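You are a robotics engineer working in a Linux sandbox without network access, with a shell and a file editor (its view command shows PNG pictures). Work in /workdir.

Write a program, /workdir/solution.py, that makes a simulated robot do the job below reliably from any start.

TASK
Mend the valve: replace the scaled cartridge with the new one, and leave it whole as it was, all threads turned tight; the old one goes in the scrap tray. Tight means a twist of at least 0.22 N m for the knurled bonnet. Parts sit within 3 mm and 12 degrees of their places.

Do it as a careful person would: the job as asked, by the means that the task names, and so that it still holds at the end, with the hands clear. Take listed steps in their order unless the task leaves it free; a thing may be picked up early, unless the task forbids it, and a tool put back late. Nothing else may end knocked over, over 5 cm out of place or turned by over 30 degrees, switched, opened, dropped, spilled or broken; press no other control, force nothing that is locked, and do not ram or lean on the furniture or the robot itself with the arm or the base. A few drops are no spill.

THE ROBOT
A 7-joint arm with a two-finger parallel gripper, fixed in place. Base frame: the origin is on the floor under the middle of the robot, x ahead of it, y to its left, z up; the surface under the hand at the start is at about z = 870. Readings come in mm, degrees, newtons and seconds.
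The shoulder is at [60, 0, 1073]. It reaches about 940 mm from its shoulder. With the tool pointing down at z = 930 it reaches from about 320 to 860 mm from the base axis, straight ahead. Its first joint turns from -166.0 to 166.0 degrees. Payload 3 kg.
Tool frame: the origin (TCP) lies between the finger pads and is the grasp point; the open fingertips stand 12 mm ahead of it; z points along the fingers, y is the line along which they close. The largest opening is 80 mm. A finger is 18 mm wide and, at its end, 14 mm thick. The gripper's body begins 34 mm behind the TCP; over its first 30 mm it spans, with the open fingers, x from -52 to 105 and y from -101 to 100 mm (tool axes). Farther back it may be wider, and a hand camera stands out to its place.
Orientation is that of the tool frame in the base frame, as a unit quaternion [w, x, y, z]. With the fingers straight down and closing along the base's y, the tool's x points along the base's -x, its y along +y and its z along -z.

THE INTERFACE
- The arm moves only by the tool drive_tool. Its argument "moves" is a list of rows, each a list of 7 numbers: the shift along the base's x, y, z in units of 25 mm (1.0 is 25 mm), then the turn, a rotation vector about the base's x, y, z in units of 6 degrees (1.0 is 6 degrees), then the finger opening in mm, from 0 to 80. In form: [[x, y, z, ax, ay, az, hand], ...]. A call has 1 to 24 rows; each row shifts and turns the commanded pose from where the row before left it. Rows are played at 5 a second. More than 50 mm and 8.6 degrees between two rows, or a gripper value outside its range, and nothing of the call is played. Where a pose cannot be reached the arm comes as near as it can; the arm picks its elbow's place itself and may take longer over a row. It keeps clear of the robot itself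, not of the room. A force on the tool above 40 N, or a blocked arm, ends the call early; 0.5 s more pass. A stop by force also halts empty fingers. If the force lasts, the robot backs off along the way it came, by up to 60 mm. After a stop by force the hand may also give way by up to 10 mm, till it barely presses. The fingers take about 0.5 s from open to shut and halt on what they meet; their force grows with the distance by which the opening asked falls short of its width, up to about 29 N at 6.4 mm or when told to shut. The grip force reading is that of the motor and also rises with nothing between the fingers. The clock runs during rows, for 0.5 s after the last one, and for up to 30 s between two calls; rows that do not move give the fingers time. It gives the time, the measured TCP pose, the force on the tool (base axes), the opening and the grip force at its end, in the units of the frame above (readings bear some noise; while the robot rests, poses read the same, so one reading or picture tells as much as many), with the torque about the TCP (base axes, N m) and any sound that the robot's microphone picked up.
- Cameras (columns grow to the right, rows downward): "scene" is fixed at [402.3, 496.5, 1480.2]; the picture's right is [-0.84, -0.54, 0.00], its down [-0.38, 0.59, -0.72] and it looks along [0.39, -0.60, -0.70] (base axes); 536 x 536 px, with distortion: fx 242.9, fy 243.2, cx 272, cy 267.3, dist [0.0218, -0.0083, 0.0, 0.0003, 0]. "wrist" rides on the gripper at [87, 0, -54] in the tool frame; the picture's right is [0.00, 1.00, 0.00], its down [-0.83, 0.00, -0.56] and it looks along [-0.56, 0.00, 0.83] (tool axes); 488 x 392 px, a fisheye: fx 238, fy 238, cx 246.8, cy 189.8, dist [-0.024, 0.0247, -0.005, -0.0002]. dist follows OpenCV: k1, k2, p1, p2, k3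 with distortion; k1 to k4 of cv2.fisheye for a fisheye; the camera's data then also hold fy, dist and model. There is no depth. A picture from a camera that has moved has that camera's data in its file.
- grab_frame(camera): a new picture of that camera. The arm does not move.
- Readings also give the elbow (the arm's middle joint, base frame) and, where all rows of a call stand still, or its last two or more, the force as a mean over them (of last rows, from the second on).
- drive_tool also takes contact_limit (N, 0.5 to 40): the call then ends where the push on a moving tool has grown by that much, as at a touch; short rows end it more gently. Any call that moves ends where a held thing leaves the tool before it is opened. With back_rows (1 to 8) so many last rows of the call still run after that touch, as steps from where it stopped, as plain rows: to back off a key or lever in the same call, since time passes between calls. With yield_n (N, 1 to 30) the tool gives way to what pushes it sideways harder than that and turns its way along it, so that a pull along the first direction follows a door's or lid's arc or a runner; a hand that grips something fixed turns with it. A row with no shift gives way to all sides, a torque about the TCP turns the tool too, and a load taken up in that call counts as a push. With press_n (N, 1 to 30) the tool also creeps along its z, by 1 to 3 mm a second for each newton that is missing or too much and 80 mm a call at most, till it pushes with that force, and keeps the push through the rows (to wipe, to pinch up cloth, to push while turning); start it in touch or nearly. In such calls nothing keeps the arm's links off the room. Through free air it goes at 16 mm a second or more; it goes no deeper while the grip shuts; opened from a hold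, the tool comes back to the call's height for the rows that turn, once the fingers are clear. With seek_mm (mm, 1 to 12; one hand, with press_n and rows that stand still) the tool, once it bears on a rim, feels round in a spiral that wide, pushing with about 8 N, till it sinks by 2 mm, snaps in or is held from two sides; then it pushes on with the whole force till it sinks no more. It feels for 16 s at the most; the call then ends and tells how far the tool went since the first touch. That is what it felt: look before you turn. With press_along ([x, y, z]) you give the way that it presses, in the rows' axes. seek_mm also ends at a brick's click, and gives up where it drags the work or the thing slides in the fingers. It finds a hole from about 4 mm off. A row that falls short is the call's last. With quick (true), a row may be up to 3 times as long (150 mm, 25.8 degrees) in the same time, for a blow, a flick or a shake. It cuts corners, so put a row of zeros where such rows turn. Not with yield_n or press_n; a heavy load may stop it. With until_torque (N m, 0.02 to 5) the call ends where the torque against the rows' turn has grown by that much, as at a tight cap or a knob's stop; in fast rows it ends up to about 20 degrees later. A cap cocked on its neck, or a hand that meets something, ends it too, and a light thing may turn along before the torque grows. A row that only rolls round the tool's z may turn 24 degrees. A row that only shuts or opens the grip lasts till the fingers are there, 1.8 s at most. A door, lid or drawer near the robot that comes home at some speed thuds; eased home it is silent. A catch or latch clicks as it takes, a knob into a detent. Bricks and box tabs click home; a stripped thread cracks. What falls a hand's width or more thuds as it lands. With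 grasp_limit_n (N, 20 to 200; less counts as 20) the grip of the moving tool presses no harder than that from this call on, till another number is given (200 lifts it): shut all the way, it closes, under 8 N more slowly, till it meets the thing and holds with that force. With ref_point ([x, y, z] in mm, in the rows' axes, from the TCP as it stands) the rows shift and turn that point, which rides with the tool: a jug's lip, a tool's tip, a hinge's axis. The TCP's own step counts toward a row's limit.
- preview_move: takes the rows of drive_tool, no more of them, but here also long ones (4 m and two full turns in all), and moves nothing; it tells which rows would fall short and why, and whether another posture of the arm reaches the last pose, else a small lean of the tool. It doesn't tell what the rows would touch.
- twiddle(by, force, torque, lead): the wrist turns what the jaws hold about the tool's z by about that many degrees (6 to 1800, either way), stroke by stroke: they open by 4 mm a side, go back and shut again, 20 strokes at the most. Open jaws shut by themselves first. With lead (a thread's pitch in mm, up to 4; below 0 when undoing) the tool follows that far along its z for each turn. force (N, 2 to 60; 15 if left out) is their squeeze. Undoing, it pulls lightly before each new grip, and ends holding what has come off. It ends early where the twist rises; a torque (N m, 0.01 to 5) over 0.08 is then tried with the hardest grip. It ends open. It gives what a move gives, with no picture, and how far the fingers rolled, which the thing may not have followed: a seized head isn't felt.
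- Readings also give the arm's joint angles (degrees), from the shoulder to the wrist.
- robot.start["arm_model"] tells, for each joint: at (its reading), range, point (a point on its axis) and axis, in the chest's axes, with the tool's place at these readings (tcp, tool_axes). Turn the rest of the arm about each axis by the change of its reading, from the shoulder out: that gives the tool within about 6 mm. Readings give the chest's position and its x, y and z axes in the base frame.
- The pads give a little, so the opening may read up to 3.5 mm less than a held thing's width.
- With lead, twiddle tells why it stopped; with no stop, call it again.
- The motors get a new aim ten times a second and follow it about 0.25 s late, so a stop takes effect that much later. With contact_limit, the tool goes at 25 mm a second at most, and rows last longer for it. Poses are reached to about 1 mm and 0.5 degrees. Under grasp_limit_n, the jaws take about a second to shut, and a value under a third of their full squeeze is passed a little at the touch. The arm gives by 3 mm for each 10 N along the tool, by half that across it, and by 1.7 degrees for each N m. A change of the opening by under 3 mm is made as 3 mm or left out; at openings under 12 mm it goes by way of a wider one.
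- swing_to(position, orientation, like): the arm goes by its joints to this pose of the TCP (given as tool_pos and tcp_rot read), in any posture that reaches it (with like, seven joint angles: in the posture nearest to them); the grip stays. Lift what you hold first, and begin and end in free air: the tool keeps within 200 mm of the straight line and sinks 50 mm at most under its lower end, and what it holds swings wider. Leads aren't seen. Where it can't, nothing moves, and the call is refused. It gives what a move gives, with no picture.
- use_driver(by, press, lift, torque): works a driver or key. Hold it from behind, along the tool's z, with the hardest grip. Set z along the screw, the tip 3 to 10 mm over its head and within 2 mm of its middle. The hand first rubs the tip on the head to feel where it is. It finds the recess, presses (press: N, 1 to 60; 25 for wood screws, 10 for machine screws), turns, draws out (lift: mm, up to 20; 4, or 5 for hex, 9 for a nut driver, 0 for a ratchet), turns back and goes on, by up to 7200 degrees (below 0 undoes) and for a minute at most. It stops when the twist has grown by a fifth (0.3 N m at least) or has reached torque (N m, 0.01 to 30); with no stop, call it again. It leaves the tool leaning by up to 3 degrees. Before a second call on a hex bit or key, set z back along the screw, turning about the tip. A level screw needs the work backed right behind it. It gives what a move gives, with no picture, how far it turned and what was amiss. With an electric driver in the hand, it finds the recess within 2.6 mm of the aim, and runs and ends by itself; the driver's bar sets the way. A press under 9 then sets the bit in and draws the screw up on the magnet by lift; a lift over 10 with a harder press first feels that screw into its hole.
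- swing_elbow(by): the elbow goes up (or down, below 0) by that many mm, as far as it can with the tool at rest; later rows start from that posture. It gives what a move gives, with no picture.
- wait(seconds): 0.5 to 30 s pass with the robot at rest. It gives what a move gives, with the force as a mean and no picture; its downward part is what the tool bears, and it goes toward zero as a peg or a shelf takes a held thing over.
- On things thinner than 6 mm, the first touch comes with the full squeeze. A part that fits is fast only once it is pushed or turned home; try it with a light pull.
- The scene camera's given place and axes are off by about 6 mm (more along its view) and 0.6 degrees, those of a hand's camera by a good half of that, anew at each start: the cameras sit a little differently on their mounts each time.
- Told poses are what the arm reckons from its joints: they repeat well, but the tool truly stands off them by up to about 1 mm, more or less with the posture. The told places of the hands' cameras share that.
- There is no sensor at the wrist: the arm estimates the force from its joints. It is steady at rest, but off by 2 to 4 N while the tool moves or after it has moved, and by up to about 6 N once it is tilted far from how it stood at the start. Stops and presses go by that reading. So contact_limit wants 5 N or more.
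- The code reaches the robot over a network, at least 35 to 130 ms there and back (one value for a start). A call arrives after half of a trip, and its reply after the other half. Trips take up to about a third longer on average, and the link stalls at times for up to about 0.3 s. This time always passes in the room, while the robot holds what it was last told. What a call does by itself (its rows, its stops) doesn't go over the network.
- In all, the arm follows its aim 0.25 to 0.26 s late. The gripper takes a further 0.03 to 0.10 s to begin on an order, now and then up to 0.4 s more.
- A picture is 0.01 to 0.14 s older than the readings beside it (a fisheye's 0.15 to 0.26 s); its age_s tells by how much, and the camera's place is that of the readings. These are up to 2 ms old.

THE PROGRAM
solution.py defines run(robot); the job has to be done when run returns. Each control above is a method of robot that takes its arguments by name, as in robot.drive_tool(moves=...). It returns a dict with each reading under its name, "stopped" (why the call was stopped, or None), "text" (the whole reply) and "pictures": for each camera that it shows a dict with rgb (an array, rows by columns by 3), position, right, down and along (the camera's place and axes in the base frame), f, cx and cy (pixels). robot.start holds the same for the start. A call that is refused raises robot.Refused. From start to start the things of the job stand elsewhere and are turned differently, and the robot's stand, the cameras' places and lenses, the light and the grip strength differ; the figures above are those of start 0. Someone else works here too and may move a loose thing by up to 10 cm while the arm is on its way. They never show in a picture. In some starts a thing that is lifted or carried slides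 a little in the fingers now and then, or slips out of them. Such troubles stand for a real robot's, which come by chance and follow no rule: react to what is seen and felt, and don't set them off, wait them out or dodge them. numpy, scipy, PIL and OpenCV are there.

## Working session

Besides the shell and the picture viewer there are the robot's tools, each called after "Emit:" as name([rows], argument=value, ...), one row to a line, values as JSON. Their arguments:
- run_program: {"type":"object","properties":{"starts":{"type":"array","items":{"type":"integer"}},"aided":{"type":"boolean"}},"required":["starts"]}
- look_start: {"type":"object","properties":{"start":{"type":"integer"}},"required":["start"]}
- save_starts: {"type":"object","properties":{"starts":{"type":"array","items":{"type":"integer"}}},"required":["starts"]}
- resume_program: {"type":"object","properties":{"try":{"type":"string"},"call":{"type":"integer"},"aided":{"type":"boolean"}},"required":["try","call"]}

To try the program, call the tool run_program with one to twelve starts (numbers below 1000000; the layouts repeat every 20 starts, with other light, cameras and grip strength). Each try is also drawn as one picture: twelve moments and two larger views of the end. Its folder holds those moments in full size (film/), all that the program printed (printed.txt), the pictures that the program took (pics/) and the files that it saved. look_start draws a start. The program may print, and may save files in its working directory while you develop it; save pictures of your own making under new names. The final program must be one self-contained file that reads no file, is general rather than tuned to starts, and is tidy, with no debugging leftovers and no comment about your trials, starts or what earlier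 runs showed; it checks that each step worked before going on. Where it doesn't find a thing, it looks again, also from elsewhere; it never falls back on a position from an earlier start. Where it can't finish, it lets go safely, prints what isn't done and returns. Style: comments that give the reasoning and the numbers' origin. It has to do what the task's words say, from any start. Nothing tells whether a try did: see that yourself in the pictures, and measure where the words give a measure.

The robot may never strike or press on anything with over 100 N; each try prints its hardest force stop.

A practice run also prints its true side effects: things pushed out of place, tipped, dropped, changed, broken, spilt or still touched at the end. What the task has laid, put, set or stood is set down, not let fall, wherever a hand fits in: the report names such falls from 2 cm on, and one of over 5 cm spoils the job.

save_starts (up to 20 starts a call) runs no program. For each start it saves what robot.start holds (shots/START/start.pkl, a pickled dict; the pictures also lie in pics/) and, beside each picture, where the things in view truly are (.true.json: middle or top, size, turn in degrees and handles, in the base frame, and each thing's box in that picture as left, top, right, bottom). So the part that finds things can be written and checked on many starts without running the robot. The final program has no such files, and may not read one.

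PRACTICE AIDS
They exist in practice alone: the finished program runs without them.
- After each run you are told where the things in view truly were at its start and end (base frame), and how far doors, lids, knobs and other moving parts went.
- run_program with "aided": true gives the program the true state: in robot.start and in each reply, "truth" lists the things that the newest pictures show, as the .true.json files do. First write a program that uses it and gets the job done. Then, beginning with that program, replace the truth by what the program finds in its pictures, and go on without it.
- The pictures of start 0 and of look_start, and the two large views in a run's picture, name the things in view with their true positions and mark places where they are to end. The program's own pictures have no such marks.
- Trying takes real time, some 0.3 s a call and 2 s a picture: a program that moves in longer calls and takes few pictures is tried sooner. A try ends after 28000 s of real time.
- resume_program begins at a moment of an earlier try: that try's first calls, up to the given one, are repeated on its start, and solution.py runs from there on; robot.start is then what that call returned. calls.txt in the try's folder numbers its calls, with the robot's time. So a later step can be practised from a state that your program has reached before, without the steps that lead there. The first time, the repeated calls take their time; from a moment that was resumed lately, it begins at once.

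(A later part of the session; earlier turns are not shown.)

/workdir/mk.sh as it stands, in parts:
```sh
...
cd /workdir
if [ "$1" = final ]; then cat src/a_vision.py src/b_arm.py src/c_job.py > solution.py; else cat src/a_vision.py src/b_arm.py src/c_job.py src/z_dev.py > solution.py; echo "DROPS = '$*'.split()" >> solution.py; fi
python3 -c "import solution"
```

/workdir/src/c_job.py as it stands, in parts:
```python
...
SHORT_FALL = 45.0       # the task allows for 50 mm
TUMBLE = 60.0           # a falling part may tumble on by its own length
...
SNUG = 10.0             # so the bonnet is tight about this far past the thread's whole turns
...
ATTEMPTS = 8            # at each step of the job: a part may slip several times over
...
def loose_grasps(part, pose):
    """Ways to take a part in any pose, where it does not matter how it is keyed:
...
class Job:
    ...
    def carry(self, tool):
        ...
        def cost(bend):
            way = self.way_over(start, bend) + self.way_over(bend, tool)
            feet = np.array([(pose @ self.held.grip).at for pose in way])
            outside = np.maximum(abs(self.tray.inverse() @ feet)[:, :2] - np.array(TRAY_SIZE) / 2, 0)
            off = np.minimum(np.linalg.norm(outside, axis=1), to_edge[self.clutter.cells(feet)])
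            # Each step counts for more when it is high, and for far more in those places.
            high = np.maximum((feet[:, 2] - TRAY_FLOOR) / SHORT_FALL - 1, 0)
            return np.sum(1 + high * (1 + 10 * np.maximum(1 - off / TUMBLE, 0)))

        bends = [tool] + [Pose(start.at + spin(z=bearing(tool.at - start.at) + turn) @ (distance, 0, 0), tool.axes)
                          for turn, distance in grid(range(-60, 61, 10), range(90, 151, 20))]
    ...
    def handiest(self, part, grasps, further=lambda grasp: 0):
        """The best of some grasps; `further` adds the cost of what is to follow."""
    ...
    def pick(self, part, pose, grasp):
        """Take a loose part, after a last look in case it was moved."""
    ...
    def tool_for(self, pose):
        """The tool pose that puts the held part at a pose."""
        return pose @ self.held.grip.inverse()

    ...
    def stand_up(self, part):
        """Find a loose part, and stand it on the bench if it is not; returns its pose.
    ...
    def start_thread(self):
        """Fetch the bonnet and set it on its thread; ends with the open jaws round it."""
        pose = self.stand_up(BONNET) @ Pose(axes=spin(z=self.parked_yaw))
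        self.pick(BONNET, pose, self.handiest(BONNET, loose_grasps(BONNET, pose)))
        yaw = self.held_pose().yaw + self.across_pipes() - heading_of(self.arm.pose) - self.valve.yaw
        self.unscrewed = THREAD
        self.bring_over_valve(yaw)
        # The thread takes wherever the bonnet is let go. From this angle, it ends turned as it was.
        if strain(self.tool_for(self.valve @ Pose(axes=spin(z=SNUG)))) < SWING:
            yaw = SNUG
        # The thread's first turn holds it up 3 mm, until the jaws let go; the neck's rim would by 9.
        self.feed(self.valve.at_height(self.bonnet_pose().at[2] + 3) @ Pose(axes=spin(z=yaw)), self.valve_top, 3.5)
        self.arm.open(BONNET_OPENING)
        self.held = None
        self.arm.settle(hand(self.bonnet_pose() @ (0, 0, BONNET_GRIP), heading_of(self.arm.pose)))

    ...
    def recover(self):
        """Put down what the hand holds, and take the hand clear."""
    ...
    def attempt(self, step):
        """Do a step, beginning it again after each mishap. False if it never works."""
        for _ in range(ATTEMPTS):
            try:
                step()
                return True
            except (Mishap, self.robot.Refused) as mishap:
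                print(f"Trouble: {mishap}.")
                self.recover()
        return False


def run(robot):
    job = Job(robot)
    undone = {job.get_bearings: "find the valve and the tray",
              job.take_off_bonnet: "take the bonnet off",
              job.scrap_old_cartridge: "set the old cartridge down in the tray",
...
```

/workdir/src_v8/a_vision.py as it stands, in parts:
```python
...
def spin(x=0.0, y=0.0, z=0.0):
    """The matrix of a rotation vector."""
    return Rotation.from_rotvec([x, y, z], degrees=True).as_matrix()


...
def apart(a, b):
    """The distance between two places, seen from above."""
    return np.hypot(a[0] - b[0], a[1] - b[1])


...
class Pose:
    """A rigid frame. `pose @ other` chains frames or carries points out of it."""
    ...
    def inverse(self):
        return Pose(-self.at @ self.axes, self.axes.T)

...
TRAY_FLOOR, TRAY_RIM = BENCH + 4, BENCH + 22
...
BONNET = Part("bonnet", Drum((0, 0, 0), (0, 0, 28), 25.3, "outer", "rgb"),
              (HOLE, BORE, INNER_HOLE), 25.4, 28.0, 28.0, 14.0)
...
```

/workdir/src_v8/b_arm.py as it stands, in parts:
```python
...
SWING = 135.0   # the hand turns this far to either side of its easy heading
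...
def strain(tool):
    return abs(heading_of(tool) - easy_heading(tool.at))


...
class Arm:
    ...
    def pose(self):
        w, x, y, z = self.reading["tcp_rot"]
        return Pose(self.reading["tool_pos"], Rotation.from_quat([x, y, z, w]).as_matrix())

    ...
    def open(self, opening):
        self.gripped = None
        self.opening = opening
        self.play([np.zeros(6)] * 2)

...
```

```bash
cd /workdir; cat src/b_arm.py; cat src/z_dev.py; cat t52.py; cat sm.sh
```

```text
# --------------------------------------------------------------------- arm

class Mishap(Exception):
    """A step did not work out and has to be begun again."""


class NoRoom(Mishap):
    """The hand does not fit in, or the arm does not reach, in any of the ways tried."""


DOWN = np.diag([-1.0, 1.0, -1.0])   # the tool's axes, pointing down at heading 0
FINGER_WIDTH = 18.0
SWING = 135.0   # the hand turns this far to either side of its easy heading


def hand(at, heading, tilt=0.0):
    """A tool pose: pointing down, turned about the vertical by `heading`, and
    tilted about the line of the jaws (above 0 lifts the camera's side)."""
    return Pose(at, spin(z=heading) @ DOWN @ spin(y=tilt))


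def easy_heading(at):
    """The heading at which the last joint stands in the middle of its range."""
    return bearing(at) + 45


def heading_of(tool):
    """A tool pose's heading, counted the way round that the last joint allows."""
    easy = easy_heading(tool.at)
    return easy + wrap(bearing(tool.axes[:, 1]) - 90 - easy)


def strain(tool):
    return abs(heading_of(tool) - easy_heading(tool.at))


def within_reach(place, height):
    """The point at a height over a place, drawn towards the robot as far as the
    arm needs; it reaches 860 mm near the bench, and less the higher it is."""
    reach = 850 - 0.33 * (height - BENCH)
    return np.array([*np.multiply(place[:2], min(1, reach / apart(place, (0, 0)))), height])


def between(start, end, step, turn):
    """Tool poses all along a straight way, at most `step` mm and `turn` degrees apart."""
    ends = np.array([[*p.at, heading_of(p), *rotation_vector(hand(p.at, heading_of(p)).axes.T @ p.axes)]
                     for p in (start, end)])
    shift, turned = (np.linalg.norm(change) for change in np.split(ends[1] - ends[0], [3]))
    return [Pose(row[:3], spin(z=row[3]) @ DOWN @ spin(*row[4:]))
            for row in np.linspace(*ends, int(max(shift / step, turned / turn)) + 2)]


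def finger_points(opening):
    """The corners of each finger in the tool frame, from the sizes in the task."""
    return np.array([[(x, side * (opening / 2 + out), z) for x in (-FINGER_WIDTH / 2, FINGER_WIDTH / 2)
                      for out, z in ((0, 12), (14, 12), (26, -20), (0, -20))] for side in (-1, 1)])


def hand_points(opening):
    """Points on the hand and the wrist in the tool frame. Along the edges that
    may come lowest they lie so close that the tray's rim cannot pass between."""
    body = grid(np.linspace(-52, 52, 7), np.linspace(-101, 101, 21), [-34])
    back = grid([-52, 0, 52], np.linspace(-101, 101, 9), [-64, -94])
    camera = grid(np.linspace(60, 105, 6), np.linspace(-25, 25, 6), [-54, -85])
    wrist = [(55 * np.cos(turn), 55 * np.sin(turn), z) for turn in np.arange(0, 6.2, 0.52) for z in (-130, -170, -210)]
    # Nothing else may come between the jaws, or it would be pinched too.
    jaws = grid([0], np.linspace(-1, 1, 15) * (opening / 2 + 14), [12])
    return np.vstack([body, back, camera, wrist, jaws, *finger_points(opening)])


class Arm:
    """Turns poses into rows for drive_tool, and watches the grip."""

    def __init__(self, robot):
        self.robot = robot
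        self.reading = robot.start
        self.opening = 80.0
        self.gripped = None     # width of what the jaws hold

    @property
    def pose(self):
        w, x, y, z = self.reading["tcp_rot"]
        return Pose(self.reading["tool_pos"], Rotation.from_quat([x, y, z, w]).as_matrix())

    def rows(self, steps):
        """Steps (shift, rotation vector) in the units of drive_tool."""
        return [[float(v) for v in (*np.divide(step[:3], 25), *np.divide(step[3:], 6), self.opening)]
                for step in steps]

    def play(self, steps, **stops):
        """Play steps. False if one of `stops` ended them."""
        for first in range(0, len(steps), 24):
            self.reading = self.robot.drive_tool(moves=self.rows(steps[first:first + 24]), **stops)
            if self.gripped and self.reading["grip_width"] < self.gripped - 5:
                self.gripped = None
                raise Mishap("the part slipped out of the fingers")
            if self.reading["stopped"]:
                if not stops:
                    raise Mishap(self.reading["stopped"])
                return False
        return True

    def way(self, targets, step, turn):
        """Steps through some tool poses, of at most `step` mm and `turn` degrees."""
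        poses = [self.pose]
        for target in targets:
            poses += between(poses[-1], target, step, turn)[1:]
        return [(*b.at - a.at, *rotation_vector(b.axes @ a.axes.T)) for a, b in zip(poses, poses[1:])]

    def reaches(self, *targets):
        return "would fall short" not in self.robot.preview_move(moves=self.rows(self.way(targets, 150, 20)))

    def goto(self, *targets, step=45.0):
        # The arm lags its aim, and the pictures lag the arm: end on a still row.
        self.play(self.way(targets, step, 8) + [np.zeros(6)])
        miss = targets[-1].inverse() @ self.pose
        if np.linalg.norm(miss.at) > 8 or np.linalg.norm(rotation_vector(miss.axes)) > 5:
            raise Mishap("the arm fell short of its aim")

    def settle(self, target, point=(0, 0, 0)):
        """Go to a pose, and correct it for a point of the tool. About half of
        the error is play in the joints, which changes with the next move."""
        self.goto(target, step=20)
        self.play([(*(target @ point - self.pose @ point) / 2, 0, 0, 0)])

    def feel_down(self, height, step=1.5):
        """Sink to a height of the TCP, or until something bears the tool.

        The force reading is noisy, so a touch counts only if a second push
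        gains no ground.
        """
        for _ in range(6):
            before = self.pose.at[2]
            count = int(abs(before - height) / step) + 1
            if self.play([(0, 0, (height - before) / count, 0, 0, 0)] * count, contact_limit=6):
                break
            if before - self.pose.at[2] < 0.7:
                break

    def rise(self, by, step=10.0, rest=0):
        """Shift the aim up (or down). Against something fixed, that is a push."""
        count = int(abs(by) / step) + 1
        self.play([(0, 0, by / count, 0, 0, 0)] * count + [np.zeros(6)] * rest)

    def roll(self, by, step=23.9, rest=0, **stops):
        """Turn about the vertical through the TCP; returns how far it went."""
        before = heading_of(self.pose)
        count = int(abs(by) / step - 1e-6) + 1
        self.play([(0, 0, 0, 0, 0, by / count)] * count + [np.zeros(6)] * rest, **stops)
        return heading_of(self.pose) - before

    def open(self, opening):
        self.gripped = None
        self.opening = opening
        self.play([np.zeros(6)] * 2)

    def grip(self, width):
        """Shut the jaws on something of a known width."""
        self.opening = 0.0
        self.play([np.zeros(6)] * 2)
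        if abs(self.reading["grip_width"] - width) > 3.6:    # the pads give by up to 3.5 mm
            raise Mishap("the jaws did not close on the part")
        self.gripped = self.reading["grip_width"]

    def load(self):
        """The upward force on the tool, as a mean over some still rows."""
        self.play([np.zeros(6)] * 3)
        return self.reading["mean force"][2]


# ---- development harness (not part of the final program)
import pickle, sys, traceback
_run = run
_log = None
def LOG(*a):
    print(*a, file=_log); _log.flush()
def _f(x):
    if isinstance(x, Fit): return f'Fit({_f(x.pose)} sup {x.support:.2f})'
    if isinstance(x, Pose): return f'<{np.round(x.at,1).tolist()} yaw {x.yaw:.1f} lean {x.lean:.1f}>'
    if isinstance(x, Part): return x.name
    if isinstance(x, Grasp): return 'Grasp'+_f(x.tool)+f' h {heading_of(x.tool):.0f}'
    if isinstance(x, (float, np.floating)): return f'{x:.2f}'
    if isinstance(x, np.ndarray): return str(np.round(x).tolist())
    if isinstance(x, (int, str, bool, type(None))): return str(x)
    return '.'
class Proxy:
    def __init__(s, r):
        s.r = r; s.start = r.start; s.Refused = r.Refused; s.T = {}; s.n = 0; s.last = r.start; s.job = None; s.calls = 0
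    def __getattr__(s, name):
        def call(**k):
            r = getattr(s.r, name)(**k); s.calls += 1
            for x in r.get('truth', []): s.T[x['name']] = x
            tr = ' '.join(f"{n[0].upper()}{[int(v) for v in s.T[n]['centre']]}{s.T[n]['yaw']:.0f}/{s.T[n]['tilt']}".replace(' ', '') for n in ('knurled bonnet', 'scaled cartridge', 'new cartridge') if n in s.T)
            if 'shower valve' in s.T: tr += f" V{[int(v) for v in s.T['shower valve']['centre']]}{s.T['shower valve']['yaw']:.0f}".replace(', ', ',')
            if name == 'grab_frame':
                s.n += 1; j = s.job
                pickle.dump(dict(pic=r['pictures']['wrist'], truth=dict(s.T), mount=(j.mount.at, j.mount.axes), tool=(j.arm.pose.at, j.arm.pose.axes), valve=j.valve and (j.valve.at, j.valve.axes), held=j.held and (j.held.part.name, j.held.grip.at, j.held.grip.axes), who=sys._getframe(3).f_code.co_name, w=j.arm.reading['grip_width']), open(f'{s.n:02d}.pkl', 'wb'))
                LOG(f'#{s.calls} PIC {s.n}', tr)
            elif 'tool_pos' in r:
                s.last = r; w, x, y, z = r['tcp_rot']; P = Pose(r['tool_pos'], Rotation.from_quat([x, y, z, w]).as_matrix())
                LOG(f"#{s.calls} t{r['t']} {len(k.get('moves', []))}r", ','.join(a[:5] for a in k if a != 'moves'), r['tool_pos'], f'h{heading_of(P):.1f} l{180-P.lean:.1f} F', r['ft_force'], 'Mz', r['moment'][2], 'w', r['grip_width'], tr, (r['stopped'] or '')[:70])
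            return r
        return call
def _wrap(cls, name):
    f = getattr(cls, name)
    def g(self, *a, **k):
        LOG('>>', name, *map(_f, a))
        try: r = f(self, *a, **k)
        except Mishap as m: LOG('!!', name, m); raise
        extra = ''
        if name in ('check_grip', 'close_on') and self.held: extra = 'grip ' + _f(self.held.grip) + str(np.round(self.held.grip.axes[:, 2], 3)) + ' part ' + _f(self.held_pose())
        if name in ('bring_over_valve', 'look_at_valve', 'get_bearings'): extra = 'valve ' + _f(self.valve)
        if name == 'get_bearings': extra += ' mount ' + str(np.round(self.mount.at, 1))
        if name == 'look_at_tray': extra = _f(self.tray)
        LOG('<<', name, _f(r), extra); return r
    g.__name__ = name; setattr(cls, name, g)
for _n in ('get_bearings look_at_valve is_home examine locate look_at_tray check_grip handiest close_on pick set_down park feed loosen pull_off unscrew screw_down tighten take_off_bonnet scrap_old_cartridge fit_new_cartridge put_on_bonnet recover stand_up bring_over_valve check_scrap lay_in_tray roll roll_out way_to_room').split():
    if hasattr(Job, _n): _wrap(Job, _n)
_fit = fit
def fit(*a, **k):
    r = _fit(*a, **k)
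    who = sys._getframe(1).f_code.co_name
    if who in ('check_grip', 'bring_over_valve', 'pick', 'find_standing', 'find_fallen'): LOG('     fit', who, _f(r))
    return r
_init = Job.__init__
def _init2(self, robot):
    _init(self, robot); robot.job = self
Job.__init__ = _init2
_cal = calibrate
def calibrate(*a):
    r = _cal(*a); LOG('<< calibrate', _f(r)); return r
_hov = height_on_valve
def height_on_valve(*a):
    r = _hov(*a); LOG('<< height_on_valve', _f(a[2]), _f(r)); return r
_tia = tray_is_at
def tray_is_at(view, tray):
    r = _tia(view, tray); LOG('<< tray_is_at', bool(r)); return r
DROPS = ()
_goto = Arm.goto
def _dropping_goto(self, *targets, step=45.0):
    j = _proxy.job
    key = j.held and (j.held.part.name[0] + ('2' if j.held.part is BONNET and j.unscrewed == THREAD else ''))
    mode = [m for m in _todo if key and m.rstrip('tT') == key]
    if mode and len(targets) > 4 and apart(targets[0].at, targets[-1].at) > 50:
        _todo.remove(mode[0]); k = int(_rng.uniform(0, 1) * len(targets))
        if mode[0][-1] in 'tT':
            k = int(_rng.uniform(.5, 1) * len(targets)) if key in 'ob' else int(_rng.uniform(0, .4) * len(targets))
            _goto(self, *targets[:k + 1], step=step); p = self.pose
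            p = p.shifted(z=25 if mode[0][-1] == 't' else 70); _goto(self, p, step=25)
            rows = []
            with suppress(Mishap): _goto(self, hand(p.at, heading_of(p), _rng.uniform(42, 55)), step=25)
        else:
            rows = self.rows(self.way(targets[:k + 3], step, 8))
            for r in rows[-3:]: r[6] = self.gripped + 10
        rows += [[0, 0, 0, 0, 0, 0, self.gripped + (22 if key in 'on' else 10)]] * 3
        LOG('DROP', key, k); print('DROP', mode[0])
        for i in range(0, len(rows), 24): self.reading = self.robot.drive_tool(moves=rows[i:i + 24])
        self.play([np.zeros(6)] * 4)
    return _goto(self, *targets, step=step)
Arm.goto = _dropping_goto
_pick = Job.pick
def _dropping_pick(self, part, pose, grasp):
    _pick(self, part, pose, grasp)
    for m in _todo:
        if ':' in m and m[0] == part.name[0].upper() and m[1:].split(':')[1] == str(_proxy.start_id):
            _todo.remove(m); self.arm.rise(float(m[1:].split(':')[0]) - 8, rest=2); LOG('DROP', m); print('DROP', m)
            self.arm.reading = self.robot.drive_tool(moves=[[0, 0, 0, 0, 0, 0, self.arm.gripped + 22]] * 4); self.arm.play([np.zeros(6)] * 4)
Job.pick = _dropping_pick
_pull = Job.pull_off
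def _dropping_pull(self):
    r = _pull(self)
    for m in _todo:
        if r and m[0] == 'U':
            _todo.remove(m); self.arm.rise(float(m[1:]), step=20); LOG('DROP', m); print('DROP', m)
            self.arm.reading = self.robot.drive_tool(moves=[[0, 0, 0, 0, 0, 0, self.arm.gripped + 22]] * 4); self.arm.play([np.zeros(6)] * 4)
    return r
Job.pull_off = _dropping_pull
def _plant(self, key):
    m = next((m for m in _todo if m[0] == 'P' and m[1] == key), None)
    if not m: return
    _todo.remove(m); part, grip = self.held
    where = m[2:] or _rng.choice(['block', 'tray'])
    for _ in range(3000):
        if where == 'tray': at = self.tray @ (_rng.choice([-1, 1]) * _rng.uniform(10, 35), _rng.uniform(-5, 5), _rng.uniform(25, 40))
        else:
            side = np.sign((self.valve.inverse() @ self.tray.at)[1])
            at = self.valve @ (_rng.uniform(-60, 90), side * _rng.uniform(70, 85), _rng.uniform(25, 50))
        tool = hand((0, 0, 0), _rng.uniform(0, 360), _rng.uniform(45, 55)); pts = hull(part, tool @ grip)
        shift = at - (*(tool @ grip @ (0, 0, 21))[:2], pts[:, 2].min()); tool = tool.shifted(*shift)
        if self.awkwardness(tool, 35, part, pts + shift) < 200 and self.arm.reaches(tool.at_height(LOOK_HEIGHT), tool): break
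    else: return
    self.travel(tool); LOG('DROP', m, where); print('DROP', m, where)
    self.arm.reading = self.robot.drive_tool(moves=[[0, 0, 0, 0, 0, 0, self.arm.gripped + 22]] * 8); self.arm.play([np.zeros(6)] * 4)
_lay, _bring = Job.lay_in_tray, Job.bring_over_valve
def _lay2(self): _plant(self, 'o'); return _lay(self)
def _bring2(self, yaw): _plant(self, self.held.part.name[0]); return _bring(self, yaw)
Job.lay_in_tray, Job.bring_over_valve = _lay2, _bring2
GUIDED = False
_leads = leads
def leads(part, views, earlier, centre):
    found = list(islice(_leads(part, views, earlier, centre), 6))
    t = _proxy.T.get({'o': 'scaled cartridge', 'n': 'new cartridge', 'b': 'knurled bonnet'}[part.name[0]])
    LOG('LEADS', part.name, [np.round(p).tolist() for p in found], 'truth', t and t['centre'])
    return iter([np.array(t['centre'])] if GUIDED and views is not earlier else found)
def run(robot):
    global _proxy, _log, _rng, _todo
    _rng = np.random.default_rng(int(abs(robot.start['tool_pos'][0]) * 10) + int(robot.start['pictures']['wrist']['rgb'][100].sum()))
    _todo = list(DROPS)
    _log = open('log.txt', 'w')
    _proxy = Proxy(robot)
    _proxy.start_id = next((int(t['centre'][1]) for t in robot.start.get('truth', []) if t['name'] == 'new cartridge'), 0)
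    for m in DROPS:
        if m.startswith('R='):
            sys.path.insert(0, '/workdir'); import rec, types
            S = types.SimpleNamespace(**globals())
            old = rec.job_from(S, m[2:])
            def get_bearings(self):
                for k in 'valve axis mount overviews clutter tray seen'.split(): setattr(self, k, getattr(old, k))
                self.arm.opening = min(80, round(robot.start['grip_width']))
                if 'out' in DROPS: self.valve_top = NECK_TOP
                if 'fitted' in DROPS: del self.seen[NEW]
                self.recover()
            def take_off_bonnet(self): pass
            Job.get_bearings, Job.take_off_bonnet = get_bearings, take_off_bonnet
    if 'nobonnet' in DROPS:
        def put_on_bonnet(self): pass
        Job.put_on_bonnet = put_on_bonnet
    _run(_proxy)
from t51 import *
import time
from scipy.spatial.transform import Rotation
def put(job, t):
    q = Rotation.from_matrix(t.axes).as_quat(); job.arm.reading = dict(tool_pos=t.at, tcp_rot=[q[3], *q[:3]], grip_width=8.3)
ims=[]
for s in range(20):
    job = make(s)
    cost, tool, _ = min(job.placings(job.tray.at), key=lambda o: o[0])
    tool = tool.shifted(z=32)
    im = np.full((221,221,3), 230, np.uint8); im[job.clutter.map] = 150; im[job.clutter.floor]=90
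    im = cv2.resize(im, None, fx=3, fy=3, interpolation=0)
    px = lambda p: (int((p[1]-job.clutter.corner[1])*.75), int((p[0]-job.clutter.corner[0])*.75))
    for x,y,r,_ in job.obstacles(): cv2.circle(im, px((x,y)), int(r*.75), (0,120,160), -1)
    for leg in 'onb':
        if leg == 'n':
            tool = job.arm.pose; put(job, S.hand(job.seen.pop(S.NEW).at + (0,0,63.5), 90)); job.seen[S.OLD] = job.tray
        if leg == 'b':
            job.valve_top = 1003; job.held = S.Held(S.BONNET, S.Pose((0,0,19), S.DOWN)); tool = S.hand(job.valve.at_height(1003+14+19).at, 90); put(job, S.hand(job.seen.pop(S.BONNET).at + (0,0,27), 90))
        ts = []; job.travel = ts.append
        t0=time.time(); job.carry(tool); dt=time.time()-t0
        way = []; a = job.arm.pose
        for t in ts: way += job.way_over(a, t); a = t
        out = []
        for p in way:
            foot = (p @ job.held.grip).at
            x, y, _ = abs(job.tray.inverse() @ foot)
            d = np.hypot(max(x - 65, 0), max(y - 37.5, 0))
            out.append(f'{d:.0f}:{foot[2]-874:.0f}')
            cv2.circle(im, px(foot), 3, ((0,0,255) if foot[2]>925 else (0,150,0)) if leg=='o' else ((255,0,255) if foot[2]>925 else (255,0,0)), -1)
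        if leg != 'o': print(s, leg, f'{dt:.1f}s', len(ts), ' '.join(out))
    ims.append(im[170:460, 210:590].copy()); cv2.putText(ims[-1], str(s), (5,20), 0, .7, (0,0,0), 2)
cv2.imwrite('/tmp/routes.png', np.vstack([np.hstack(ims[i:i+4]) for i in range(0,20,4)]))
#!/bin/sh
# sm.sh run : short summary of a dev log
grep -v "fit find" runs/$1/log.txt | grep -E '^(>>|<<|!!|DROP)' | grep -E 'DROP|!!|<< locate|<< handiest|<< way_to_room [0-9]|>> set_down|>> (scrap|fit_new|put_on|take_off)' | sed 's/, /,/g' | cut -c1-${2:-110}
```

```bash
cd /workdir; sed -n 1,330p src/a_vision.py
```

```text
"""Replace the scaled cartridge of a shower valve with the new one.

The bonnet is unscrewed and parked on the bench, the old cartridge goes into
the scrap tray, the new one goes into the valve with its lug in the slot, and
the bonnet is screwed back on until the wrist feels it tight.

All things are found with the wrist camera, by fitting the outlines of
cylinders to edges in its pictures. Every step begins by looking and ends with
a check, so a step that went wrong (a part was moved, or slipped) is simply
begun again. Units are mm, degrees, N and N m.
"""
from collections import namedtuple
from contextlib import suppress
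from itertools import islice

import cv2
import numpy as np
from scipy import ndimage
from scipy.optimize import least_squares
from scipy.spatial.transform import Rotation


# ---------------------------------------------------------------- geometry

def unit(vectors):
    return vectors / (np.linalg.norm(vectors, axis=-1, keepdims=True) + 1e-9)


def wrap(angle):
    return (angle + 180) % 360 - 180


def spin(x=0.0, y=0.0, z=0.0):
    """The matrix of a rotation vector."""
    return Rotation.from_rotvec([x, y, z], degrees=True).as_matrix()


def rotation_vector(matrix):
    return Rotation.from_matrix(matrix).as_rotvec(degrees=True)


def bearing(vector):
    return np.degrees(np.arctan2(vector[1], vector[0]))


def apart(a, b):
    """The distance between two places, seen from above."""
    return np.hypot(a[0] - b[0], a[1] - b[1])


def grid(*axes):
    return np.stack(np.meshgrid(*axes, indexing="ij"), -1).reshape(-1, len(axes))


class Pose:
    """A rigid frame. `pose @ other` chains frames or carries points out of it."""

    def __init__(self, at=(0, 0, 0), axes=np.eye(3)):
        self.at = np.array(at, float)
        self.axes = axes

    def __matmul__(self, other):
        if isinstance(other, Pose):
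            return Pose(self @ other.at, self.axes @ other.axes)
        return np.asarray(other, float) @ self.axes.T + self.at

    def inverse(self):
        return Pose(-self.at @ self.axes, self.axes.T)

    def shifted(self, x=0.0, y=0.0, z=0.0):
        return Pose(self.at + (x, y, z), self.axes)

    def at_height(self, z):
        return self.shifted(z=z - self.at[2])

    @property
    def yaw(self):
        return bearing(self.axes[:, 0])

    @property
    def lean(self):
        """The angle between the frame's z and straight up."""
        return np.degrees(np.arccos(np.clip(self.axes[2, 2], -1, 1)))


# ------------------------------------------------------------------- parts
# Sizes were measured on the parts, from pictures and by touch. A part's frame
# has its origin in the middle of its underside, z up along its axis, and x
# towards the key: the cartridge's lug, or the valve's slot and blue pipe.

BENCH = 870.0           # height of the bench top, as the task gives it
NECK_TOP = BENCH + 106  # rim of the valve's bore
CARTRIDGE_SEAT = BENCH + 72   # underside of a cartridge that is fully home
BONNET_SEAT = BENCH + 89      # underside of the bonnet when it is tight
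PITCH = 2.0             # of the bonnet's thread
THREAD = 4 * 360.0      # from where the thread takes to the seat
SLEEVE_Z = 53.0         # the pipes' coloured sleeves, above the bench
SLEEVE_FROM, SLEEVE_TO = 77.1, 115.2    # and from the valve's axis
BODY_TOP, STEM_TOP = 42.0, 61.0         # of a cartridge
STEM_WIDTH = 10.0       # its square stem: 8.5 across the flats, 12 across the corners
TRAY_SIZE = (130.0, 75.0)
TRAY_FLOOR, TRAY_RIM = BENCH + 4, BENCH + 22
# A part that is let go at this lean settles on the nearest face; it would
# take twice as much to make it tip the other way.
SETTLES = 16

# A cylinder from end `a` to end `b`. `channel` is the picture channel in which
# its edges are sought, and `edges` says which of them show there:
#   "outer"  the silhouette          "crown"  only its arc at end b
#   "band"   the side's outline      "rim"    the whole circle at end b
#   "ring"   the circle at end b, where the side faces the eye
#   "sunk"   the circle at end b, deep in a cup: only from within 27 degrees
Drum = namedtuple("Drum", "a b radius edges channel")

VALVE = (Drum((SLEEVE_FROM, 0, SLEEVE_Z), (SLEEVE_TO, 0, SLEEVE_Z), 7.8, "band", "blue"),
         Drum((-SLEEVE_FROM, 0, SLEEVE_Z), (-SLEEVE_TO, 0, SLEEVE_Z), 7.8, "band", "red"))
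CLOSED_VALVE = VALVE + (Drum((0, 0, 89), (0, 0, 117), 25.3, "crown", "rgb"),)
# What the hand has to keep off, as upright columns: x, y, radius and top.
VALVE_COLUMNS = np.vstack([grid(np.arange(-110, 111, 20), [0], [17], [70]),             # pipes
                           grid([0], [-34, 34], [16], [70]),                            # side plugs
                           grid(np.arange(-108, 109, 12), [-31, 31], [15], [38])])      # wooden block

# `marks` are details that tell a part's top from its underside. `height` is
# that of its body, and `length` includes the stem; `hold` is the height at
# which the jaws best take the body.
Part = namedtuple("Part", "name body marks radius height length hold")
STEM = Drum((0, 0, BODY_TOP), (0, 0, STEM_TOP), 5.0, "outer", "rgb")
O_RING = Drum((0, 0, 9), (0, 0, 9.8), 17.7, "ring", "line")
SCALE = Drum((0, 0, BODY_TOP - 1), (0, 0, BODY_TOP), 17.0, "rim", "rgb")      # a white crust on the top
HOLE = Drum((0, 0, 27), (0, 0, 28), 8.6, "rim", "rgb")
BORE = Drum((0, 0, 1), (0, 0, 0), 21.5, "rim", "rgb")
INNER_HOLE = Drum((0, 0, 27), (0, 0, 26), 8.6, "sunk", "rgb")
# A cartridge's ends are chamfered by 1 mm.
NEW = Part("new cartridge", Drum((0, 0, 1), (0, 0, BODY_TOP - 1), 17.5, "outer", "blue"),
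           (STEM, O_RING), 17.5, BODY_TOP, STEM_TOP, 32.0)
OLD = Part("old cartridge", Drum((0, 0, 1), (0, 0, BODY_TOP - 0.5), 17.6, "outer", "rgb"),
           (STEM, O_RING, SCALE), 17.5, BODY_TOP, STEM_TOP, 32.0)
BONNET = Part("bonnet", Drum((0, 0, 0), (0, 0, 28), 25.3, "outer", "rgb"),
              (HOLE, BORE, INNER_HOLE), 25.4, 28.0, 28.0, 14.0)


def middle(part, pose):
    return pose @ (0, 0, part.height / 2)


def hull(part, pose):
    """Points on a part's two rims and at its tip."""
    turns = np.radians(np.arange(0, 360, 20))
    rims = [(part.radius * np.cos(turn), part.radius * np.sin(turn), z) for turn in turns for z in (0, part.height)]
    return pose @ [*rims, (0, 0, part.length)]


def at_rest(part, pose, floor):
    """A pose that nearly stands or lies on a floor, made to do so exactly."""
    lean = 90 * round(pose.lean / 90)
    if abs(pose.lean - lean) > SETTLES or hull(part, pose)[:, 2].min() > floor + 6:
        return pose
    level = Pose(middle(part, pose), spin(z=bearing(pose.axes[:, 2])) @ spin(y=lean)) @ Pose((0, 0, -part.height / 2))
    return level.shifted(z=floor - hull(part, level)[:, 2].min())


def tray_rim(tray, inset):
    """Points all round the tray's rim, so far inside its outer edge."""
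    points = grid(np.linspace(-1, 1, 21), np.linspace(-1, 1, 13))
    points = points[abs(points).max(1) == 1] * (np.array(TRAY_SIZE) / 2 - inset)
    return tray.at_height(TRAY_RIM) @ np.pad(points, ((0, 0), (0, 1)))


def outline(drum, eyes, spacing):
    """Points on a drum's edges as seen from each eye, all in the part's frame.

    Returns the points, the edge's direction at each, and which of them show.
    """
    a, b = np.array(drum.a, float), np.array(drum.b, float)
    axis = unit(b - a)
    first = unit(np.cross(axis, (0, 1, 0)))
    angles = np.linspace(0, 2 * np.pi, int(2 * np.pi * drum.radius / spacing) + 6, endpoint=False)
    ring = np.outer(np.cos(angles), first) + np.outer(np.sin(angles), np.cross(axis, first))
    side = (eyes - a) @ ring.T > drum.radius
    # A line on the side is lost where that is seen at a grazing angle.
    square = (eyes - a) @ ring.T > drum.radius + 0.3 * np.linalg.norm(eyes - a, axis=1, keepdims=True)
    steep = (unit(eyes - b) @ axis > np.cos(np.radians(27)))[:, None]
    pieces = []
    for end, outward in ((a, -1), (b, 1)):
        face = (outward * (eyes - end) @ axis > 0)[:, None] & np.ones_like(side)
        top = face & (outward > 0)
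        shows = {"outer": side != face, "crown": top & ~side, "band": side, "rim": top,
                 "ring": square & (outward > 0), "sunk": top & steep}[drum.edges]
        pieces.append((end + drum.radius * ring, np.cross(axis, ring), shows))
    if drum.edges in ("outer", "band"):
        # The two lines along which the line of sight grazes the side.
        radial = eyes - a - np.outer((eyes - a) @ axis, axis)
        cosine = np.minimum(drum.radius / (np.linalg.norm(radial, axis=1, keepdims=True) + 1e-9), 1)
        count = int(np.linalg.norm(b - a) / spacing)
        line = a + np.outer((np.arange(count) + 0.5) / count, b - a)
        for sign in (-1, 1):
            graze = cosine * unit(radial) + sign * np.sqrt(1 - cosine ** 2) * np.cross(axis, unit(radial))
            pieces.append((line + drum.radius * graze[:, None], axis, np.tile(cosine < 1, count)))
    points = [np.broadcast_to(p, shows.shape + (3,)) for p, _, shows in pieces]
    ways = [np.broadcast_to(w, shows.shape + (3,)) for _, w, shows in pieces]
    return np.concatenate(points, 1), np.concatenate(ways, 1), np.hstack([p[2] for p in pieces])


# ------------------------------------------------------------------ vision

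def sample(image, pixels):
    """Interpolated values of an image with channels, at (column, row) pixels."""
    where = [pixels[..., 1], pixels[..., 0]]
    return np.stack([ndimage.map_coordinates(image[..., c], where, order=1, mode="nearest")
                     for c in range(image.shape[2])], -1)


class View:
    """A picture of the wrist's fisheye camera, with its place."""

    def __init__(self, picture, mount):
        told = Pose(picture["position"], np.array([picture[k] for k in ("right", "down", "along")]).T)
        self.pose = told @ mount
        self.focus = np.array([picture["f"], picture["fy"]])
        self.centre = np.array([picture["cx"], picture["cy"]])
        self.lens = np.r_[1, picture["dist"]]
        self.rgb = picture["rgb"].astype(np.float32)
        red, green, blue = cv2.split(self.rgb)
        # Linear in the colours, so that blur does not shift an edge. In "blue"
        # and "red" the thing is brighter than wood, brass and copper.
        self.channels = {"rgb": self.rgb, "blue": (blue - red)[..., None],
                         "red": (red - 2 * green)[..., None], "line": self.rgb.max(-1, keepdims=True)}
        # Masks by colour ratios, which hold in any brightness; the small
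        # offsets keep out the grain of dark places.
        red, green, blue = cv2.split(cv2.GaussianBlur(self.rgb, (0, 0), 0.8))
        self.blue = (blue > 1.35 * red + 8) & (blue > 1.15 * green + 4)
        self.red = (red > 1.75 * green + 8) & (red > 1.6 * blue + 8) & (green < 1.35 * blue + 8)
        self.brass = (blue < 0.55 * red) & ~self.red | (green > 235)    # it may glare
        # The room shows inside the lens's circle and above the gripper's body.
        rows, columns = red.shape
        self.open = np.zeros(red.shape, np.uint8)
        cv2.circle(self.open, np.int32(self.centre), int(1.03 * self.focus[0]), 1, -1)
        cv2.rectangle(self.open, (0, 0), (columns - 1, rows - 1), 0, 5)
        self.open[int(0.85 * rows):] = 0

    def hide(self, corners):
        """Leave out what lies behind a convex body close to the camera."""
        cv2.fillConvexPoly(self.open, cv2.convexHull(np.int32(self.project(corners))), 0)

    def project(self, points, correction=Pose()):
        local = (self.pose @ correction).inverse() @ points
        angle = np.arctan2(np.hypot(local[..., 0], local[..., 1]), local[..., 2])
        radius = angle * np.polyval(self.lens[::-1], angle ** 2)
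        return self.centre + self.focus * unit(local[..., :2]) * radius[..., None]

    def on_plane(self, pixels, height):
        """Where the pixels' rays meet a level plane; far away if they do not."""
        offset = (np.asarray(pixels, float) - self.centre) / self.focus
        angles = np.linspace(0, 1.5, 300)
        angle = np.interp(np.linalg.norm(offset, axis=-1, keepdims=True),
                          angles * np.polyval(self.lens[::-1], angles ** 2), angles)
        rays = np.concatenate([unit(offset) * np.sin(angle), np.cos(angle)], -1) @ self.pose.axes.T
        return self.pose.at + rays * (height - self.pose.at[2]) / np.minimum(rays[..., 2:], -0.01)

    def shows(self, pixels):
        return ndimage.map_coordinates(self.open, [pixels[..., 1], pixels[..., 0]], order=0) > 0

    def trace(self, drum, pose, spacing, shifts=np.zeros((1, 3))):
        """A drum's outline for each shift of its part: points in the part's
        frame, their pixels, the outward normals there, and which are in view."""
        points, ways, shown = outline(drum, pose.inverse() @ (self.pose.at - shifts), spacing)
        pixels = self.project(pose @ points + shifts[:, None])
        normals = unit(self.project(pose @ (points + 0.1 * ways) + shifts[:, None]) - pixels)
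        normals = normals[..., ::-1] * (1, -1)
        inner = self.project(pose @ (np.add(drum.a, drum.b) / 2) + shifts[:, None])
        normals *= np.sign(np.sum((pixels - inner) * normals, -1, keepdims=True))
        return points, pixels, normals, shown & self.shows(pixels)

    def step_across(self, channel, pixels, normals, half):
        """How much a channel falls across pixels; for "rgb" how much it changes,
        and for "line" how much darker it is there than to both sides."""
        image = self.channels[channel]
        if channel == "line":
            sides = np.minimum(sample(image, pixels - 3 * normals), sample(image, pixels + 3 * normals))
            return (sides - sample(image, pixels))[..., 0]
        change = sample(image, pixels - half * normals) - sample(image, pixels + half * normals)
        return np.linalg.norm(change, axis=-1) if channel == "rgb" else change[..., 0]

    def score(self, drum, pose, shifts, reach=2.0):
        """From 0 to 1, how well a drum's outline lies within `reach` pixels of
        edges, for each shift."""
        _, pixels, normals, shown = self.trace(drum, pose, 10.0, shifts)
        across = self.step_across(drum.channel, pixels, normals, reach)
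        along = self.step_across(drum.channel, pixels, normals[..., ::-1] * (1, -1), reach)
        return np.sum(np.clip((across - abs(along)) / 40, 0, 1) * shown, 1) / np.maximum(shown.sum(1), 12)

    def find_edges(self, channel, pixels, normals, reach):
        """The offset of the best edge along each normal, and a weight for it."""
        offsets = np.arange(-reach - 0.5, reach + 0.6, 0.5)
        normals = normals[:, None]
        steps = self.step_across(channel, pixels[:, None] + offsets[:, None] * normals, normals, 0.5)
        best = 1 + np.argmax(steps[:, 1:-1] * (1 - 0.4 * (offsets[1:-1] / reach) ** 2), 1)
        before, peak, after = (steps[np.arange(len(best)), best + k] for k in (-1, 0, 1))
        # Grain makes steps of up to 6 grey levels; a clear edge has 20 or more.
        found = (peak >= np.maximum(before, after)) & (peak > 6)
        between = 0.25 * (before - after) / np.minimum(before - 2 * peak + after, -1e-6)
        # The parts are darker than the bench, whose light spills 0.3 px over them.
        return found * (offsets[best] + between + 0.3), found * np.minimum(peak / 20, 1)


# `support` is the share of the outline that lies on a clear edge.
Fit = namedtuple("Fit", "pose support correction")


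def fit(drums, pose, views, spread, pivot=None, reaches=(5, 3, 2), mount_spread=(0,) * 6):
    """Move a part's pose until its outline lies on the edges in the views.

    `spread` says how far it is expected to shift along and turn about the axes
    of `pivot` (0: not at all), and `mount_spread` the same for the camera on
    its mount. `reaches` are the pixels searched on each side, round by round.
    """
    pivot = pivot or Pose(pose.at)
    local = pivot.inverse() @ pose
    spread = np.array([*spread, *mount_spread], float)
    free = spread > 0

    def unpack(x):
        d = np.zeros(12)
        d[free] = x * spread[free]
        return pivot @ Pose(d[:3], spin(*d[3:6])) @ local, Pose(d[6:9], spin(*d[9:]))

    def misses(x):
        moved, correction = unpack(x)
        return np.concatenate([np.sum((view.project(moved @ points, correction) - edges) * normals, 1)
                               for view, points, edges, normals, _ in matches])
```

```bash
cd /workdir; python3 - <<'E'
p='src/c_job.py'; s=open(p).read()
s=s.replace("""            # Each step counts for more when it is high, and for far more in those places.
            high = np.maximum((feet[:, 2] - TRAY_FLOOR) / SHORT_FALL - 1, 0)
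            return np.sum(1 + high * (1 + 10 * np.maximum(1 - off / TUMBLE, 0)))
""","""            # Each step counts for more when it is high, and for far more in those places.
            # A bend means a stop, which takes as long as five steps.
            high = np.maximum((feet[:, 2] - TRAY_FLOOR) / SHORT_FALL - 1, 0)
            return np.sum(1 + high * (1 + 10 * np.maximum(1 - off / TUMBLE, 0))) + 5 * (apart(bend.at, tool.at) > 1)
""")
s=s.replace("""        pose = self.stand_up(BONNET) @ Pose(axes=spin(z=self.parked_yaw))
        self.pick(BONNET, pose, self.handiest(BONNET, loose_grasps(BONNET, pose)))
""","""        pose = self.stand_up(BONNET) @ Pose(axes=spin(z=self.parked_yaw))
        # The thread takes wherever the bonnet is let go. Put on like this, it ends turned as it was.
        as_it_was = self.valve @ Pose(axes=spin(z=SNUG))

        def out_of_range(grasp):
            return 100 * (strain(as_it_was @ pose.inverse() @ grasp.tool) > SWING - 10)

        self.pick(BONNET, pose, self.handiest(BONNET, loose_grasps(BONNET, pose), out_of_range))
""")
s=s.replace("""        # The thread takes wherever the bonnet is let go. From this angle, it ends turned as it was.
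        if strain(self.tool_for(self.valve @ Pose(axes=spin(z=SNUG)))) < SWING:
""","""        if strain(self.tool_for(as_it_was)) < SWING:
""")
s=s.replace("""        \"\"\"Do a step, beginning it again after each mishap. False if it never works.\"\"\"
        for _ in range(ATTEMPTS):
            try:
                step()
                return True
            except (Mishap, self.robot.Refused) as mishap:
                print(f"Trouble: {mishap}.")
                self.recover()
        return False
""","""        \"\"\"Do a step, beginning it again after each mishap. False if it never works.\"\"\"
        cramped = 0
        for _ in range(ATTEMPTS):
            try:
                step()
                return True
            except (Mishap, self.robot.Refused) as mishap:
                print(f"Trouble: {mishap}.")
                self.recover()
                # A new look may find room by a millimetre, but not after three did not.
                cramped = cramped + 1 if isinstance(mishap, NoRoom) else 0
                if cramped == 3:
                    break
        return False
""")
open(p,'w').write(s)
E
./mk.sh final; cat t51.py | head -40; python3 t52.py | cut -c1-150; diff <(cat src_v8/c_job.py) src/c_job.py
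```

```text
import pickle, numpy as np, rec, cv2, sys
import solution as S
L = pickle.load(open('layouts.pkl', 'rb'))
def make(s):
    d = L[s]; job = S.Job(rec.Fake())
    job.valve = job.axis = S.Pose(*d['valve']); job.tray = S.Pose(*d['tray']); job.seen[S.NEW] = S.Pose(*d['new'])
    job.clutter = S.Clutter.__new__(S.Clutter); job.clutter.__dict__.update(d['clutter'])
    job.seen[S.BONNET] = S.Pose(job.valve.at + (90, -128, 0))
    job.valve_top = S.NECK_TOP
    t = S.hand(job.valve.at_height(S.NECK_TOP + 14 + 55.5).at, 90)
    from scipy.spatial.transform import Rotation
    q = Rotation.from_matrix(t.axes).as_quat()
    job.arm.reading = dict(tool_pos=t.at, tcp_rot=[q[3], *q[:3]], grip_width=8.3)
    job.arm.gripped = 8.3; job.held = S.Held(S.OLD, S.Pose((0, 0, 55.5), S.DOWN))
    return job
if __name__ == '__main__':
  for s in range(20):
    job = make(s)
    cost, tool, _ = min(job.placings(job.tray.at), key=lambda o: o[0])
    way = job.way_over(job.arm.pose, tool)
    rim = S.tray_rim(job.tray, 0)
    out = []
    for p in way:
        foot = (p @ job.held.grip).at
        x, y, _ = abs(job.tray.inverse() @ foot)
        d = np.hypot(max(x - 65, 0), max(y - 37.5, 0))
        out.append(f'{d:.0f}:{foot[2]-874:.0f}')
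    print(s, f'h{S.heading_of(tool):.0f} l{180-tool.lean:.0f}', ' '.join(out))
0 n 1.2s 2 65:32 55:32 45:48 40:48 41:80 47:80 57:80 69:80 69:116 68:116 67:116 65:116 64:116
0 b 1.1s 2 203:32 192:32 182:32 172:32 163:90 154:90 146:90 138:90 138:143 123:143 108:143 93:143 78:143 64:143
1 n 1.3s 1 79:32 79:32 81:32 87:32 95:32 105:32 116:80 128:80 141:116 155:116 169:116 183:116 198:116
1 b 1.1s 2 349:32 338:32 327:32 317:32 306:90 296:90 286:90 276:90 276:143 260:143 245:143 229:143 213:143 198:143
2 n 1.1s 1 74:32 87:48 99:48 112:80 124:116 137:116 150:116 163:116 176:116 190:116
2 b 1.2s 2 342:201 336:201 331:201 327:32 324:32 323:32 323:32 308:32 293:90 278:90 263:143 248:143 234:143 219:143 204:143 190:143
3 n 1.2s 1 71:32 83:32 96:32 109:32 121:48 134:48 147:48 160:80 172:116 185:116 199:116 212:116 226:116
3 b 1.1s 2 377:32 367:32 356:32 345:32 335:90 324:90 314:90 304:90 304:143 289:143 273:143 258:143 242:143 226:143
4 n 1.3s 1 52:32 66:48 80:80 94:116 109:116 123:116 137:116 151:116 166:116
4 b 1.1s 2 321:32 310:32 298:32 287:32 275:90 264:90 253:90 242:90 242:143 227:143 211:143 196:143 181:143 166:143
5 n 1.1s 1 73:48 83:48 94:70 106:80 118:116 130:116 142:116 154:116 167:116 179:116
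5 b 1.4s 2 334:201 324:201 313:201 303:70 294:70 285:70 277:70 269:70 269:90 256:90 243:143 230:143 217:143 204:143 192:143 179:143
6 n 1.3s 1 119:80 130:80 141:116 152:116 163:116 173:116 184:116 195:116 206:116
6 b 1.2s 2 359:32 348:32 337:32 326:32 315:90 304:90 294:90 284:90 284:143 268:143 253:143 237:143 222:143 206:143
7 n 1.1s 1 59:32 69:32 79:48 90:48 101:80 113:116 126:116 138:116 152:116 165:116 179:116
7 b 1.1s 2 333:32 322:32 311:32 299:32 288:90 277:90 266:90 256:90 256:143 240:143 225:143 209:143 194:143 179:143
8 n 1.2s 2 50:32 55:32 61:32 66:48 71:48 77:48 85:80 95:80 95:116 111:116 127:116 144:116 161:116
8 b 1.1s 2 315:181 309:181 303:32 298:32 294:32 291:32 291:32 276:32 262:90 247:90 232:143 218:143 203:143 189:143 175:143 161:143
9 n 1.3s 1 64:32 77:32 89:48 102:48 115:80 127:116 140:116 152:116 165:116 178:116 191:116
9 b 1.1s 2 340:181 335:181 331:32 328:32 326:32 325:32 325:32 310:32 295:90 280:90 265:143 250:143 235:143 220:143 206:143 191:143
10 n 1.1s 1 38:32 51:32 66:32 80:48 94:48 108:116 123:116 137:116 151:116 165:116 180:116
10 b 1.1s 2 327:32 317:32 306:32 296:32 286:90 277:90 267:90 258:90 258:143 242:143 227:143 211:143 195:143 180:143
11 n 1.1s 1 80:32 92:70 104:70 116:80 128:116 141:116 153:116 166:116 179:116 192:116
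11 b 1.2s 2 342:181 337:181 333:32 330:32 327:32 326:32 326:32 311:32 296:90 281:90 266:143 251:143 236:143 222:143 207:143 192:143
12 n 1.3s 1 67:32 54:32 42:32 35:32 36:48 45:48 55:48 66:80 76:116 87:116 97:116 108:116 120:116
12 b 1.1s 2 268:201 258:201 248:32 239:32 231:32 225:32 225:90 212:90 199:143 186:143 173:143 159:143 146:143 133:143 120:143
13 n 1.1s 1 76:32 88:32 99:48 111:48 123:80 136:116 149:116 162:116 175:116 188:116 202:116
13 b 1.1s 2 355:32 344:32 333:32 322:32 311:90 300:90 290:90 280:90 280:143 264:143 249:143 233:143 218:143 202:143
14 n 1.1s 1 96:48 103:48 111:48 120:80 130:116 140:116 151:116 163:116 175:116 187:116
14 b 1.1s 2 340:181 334:181 329:32 324:32 321:32 319:32 319:32 304:32 289:90 274:90 259:143 245:143 230:143 216:143 201:143 187:143
15 n 1.2s 2 51:32 37:32 25:32 18:32 21:48 27:48 33:48 39:80 45:80 52:116 59:116 59:116 61:116 68:116 80:116
15 b 1.2s 2 235:32 223:32 212:32 201:32 189:90 178:90 168:90 157:90 157:143 142:143 126:143 111:143 95:143 80:143
16 n 1.3s 1 61:32 50:32 38:32 28:32 25:32 33:32 45:48 57:48 69:80 82:116 94:116 106:116 118:116 131:116
16 b 1.1s 2 279:32 268:32 258:32 247:32 237:90 228:90 218:90 209:90 209:143 194:143 178:143 163:143 147:143 131:143
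17 n 1.1s 2 60:48 55:48 52:80 53:80 58:80 66:80 76:80 76:116 71:116 70:116 70:116 71:116
17 b 1.1s 2 207:32 197:32 188:32 179:32 171:90 163:90 155:90 147:90 147:143 132:143 117:143 101:143 86:143 71:143
18 n 1.4s 1 63:32 73:32 85:32 98:32 113:32 128:80 143:80 159:116 175:116 191:116 207:116 223:116
18 b 1.2s 2 374:32 363:32 352:32 342:32 331:90 321:90 311:90 302:90 302:143 286:143 270:143 255:143 239:143 223:143
19 n 1.1s 1 95:32 108:48 121:48 134:48 146:116 159:116 172:116 185:116 198:116 211:116
19 b 1.1s 2 358:32 348:32 337:32 327:32 317:90 308:90 298:90 289:90 289:143 273:143 258:143 242:143 227:143 211:143
19a20,21
> SHORT_FALL = 45.0       # the task allows for 50 mm
> TUMBLE = 60.0           # a falling part may tumble on by its own length
174,177c176,178
<     def travel(self, tool):
<         """Go to a tool pose by a way that clears everything on the bench."""
<         step = 25 if self.held else 45
<         way = between(self.arm.pose, tool, 0.8 * step, 7.5)
---
>     def way_over(self, start, end):
>         """Tool poses between two, at heights that clear everything on the bench."""
>         way = between(start, end, 20 if self.held else 36, 7.5)
181,182c182,188
<         way = [pose.at_height(height) for pose, height in zip(way, heights)]
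<         if abs(heights[0] - self.arm.pose.at[2]) > 3:
---
>         return [pose.at_height(height) for pose, height in zip(way, heights)]
> 
>     def travel(self, tool):
>         """Go to a tool pose by a way that clears everything on the bench."""
>         step = 25 if self.held else 45
>         way = self.way_over(self.arm.pose, tool)
>         if abs(way[0].at[2] - self.arm.pose.at[2]) > 3:
185c191
<         if abs(heights[-1] - tool.at[2]) > 3:
---
>         if abs(way[-1].at[2] - tool.at[2]) > 3:
187a194,218
>     def carry(self, tool):
>         """Travel with the held part, by a way that is not high near the tray or the
>         bench's edge: the hand could hardly get it back from there. It may take one bend."""
>         start = self.arm.pose
>         # Towards the edge it may roll, and so get twice as far as it tumbles.
>         to_edge = self.clutter.distances(self.clutter.floor) / 2
> 
>         def cost(bend):
>             way = self.way_over(start, bend) + self.way_over(bend, tool)
>             feet = np.array([(pose @ self.held.grip).at for pose in way])
>             outside = np.maximum(abs(self.tray.inverse() @ feet)[:, :2] - np.array(TRAY_SIZE) / 2, 0)
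>             off = np.minimum(np.linalg.norm(outside, axis=1), to_edge[self.clutter.cells(feet)])
>             # Each step counts for more when it is high, and for far more in those places.
>             # A bend means a stop, which takes as long as five steps.
>             high = np.maximum((feet[:, 2] - TRAY_FLOOR) / SHORT_FALL - 1, 0)
>             return np.sum(1 + high * (1 + 10 * np.maximum(1 - off / TUMBLE, 0))) + 5 * (apart(bend.at, tool.at) > 1)
> 
>         bends = [tool] + [Pose(start.at + spin(z=bearing(tool.at - start.at) + turn) @ (distance, 0, 0), tool.axes)
>                           for turn, distance in grid(range(-60, 61, 10), range(90, 151, 20))]
>         bends = [bend.at_height(self.clear_height(bend)) for bend in bends]
>         bend = self.best_reachable([(cost(bend), [bend], bend) for bend in bends], f"carry the {self.held.part.name}")
>         if apart(bend.at, tool.at) > 1:
>             self.travel(bend)
>         self.travel(tool)
> 
547c578
<             self.travel(self.tool_for(self.valve.at_height(self.valve_top + CLEARANCE) @ Pose(axes=spin(z=yaw))))
---
>             self.carry(self.tool_for(self.valve.at_height(self.valve_top + CLEARANCE) @ Pose(axes=spin(z=yaw))))
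653c684,690
<         self.pick(BONNET, pose, self.handiest(BONNET, loose_grasps(BONNET, pose)))
---
>         # The thread takes wherever the bonnet is let go. Put on like this, it ends turned as it was.
>         as_it_was = self.valve @ Pose(axes=spin(z=SNUG))
> 
>         def out_of_range(grasp):
>             return 100 * (strain(as_it_was @ pose.inverse() @ grasp.tool) > SWING - 10)
> 
>         self.pick(BONNET, pose, self.handiest(BONNET, loose_grasps(BONNET, pose), out_of_range))
657,658c694
<         # The thread takes wherever the bonnet is let go. From this angle, it ends turned as it was.
<         if strain(self.tool_for(self.valve @ Pose(axes=spin(z=SNUG)))) < SWING:
---
>         if strain(self.tool_for(as_it_was)) < SWING:
731c767
<             self.travel(tool.shifted(z=TRAY_RIM + CLEARANCE - TRAY_FLOOR))
---
>             self.carry(tool.shifted(z=TRAY_RIM + CLEARANCE - TRAY_FLOOR))
813a850
>         cramped = 0
820a858,861
>                 # A new look may find room by a millimetre, but not after three did not.
>                 cramped = cramped + 1 if isinstance(mishap, NoRoom) else 0
>                 if cramped == 3:
>                     break
```

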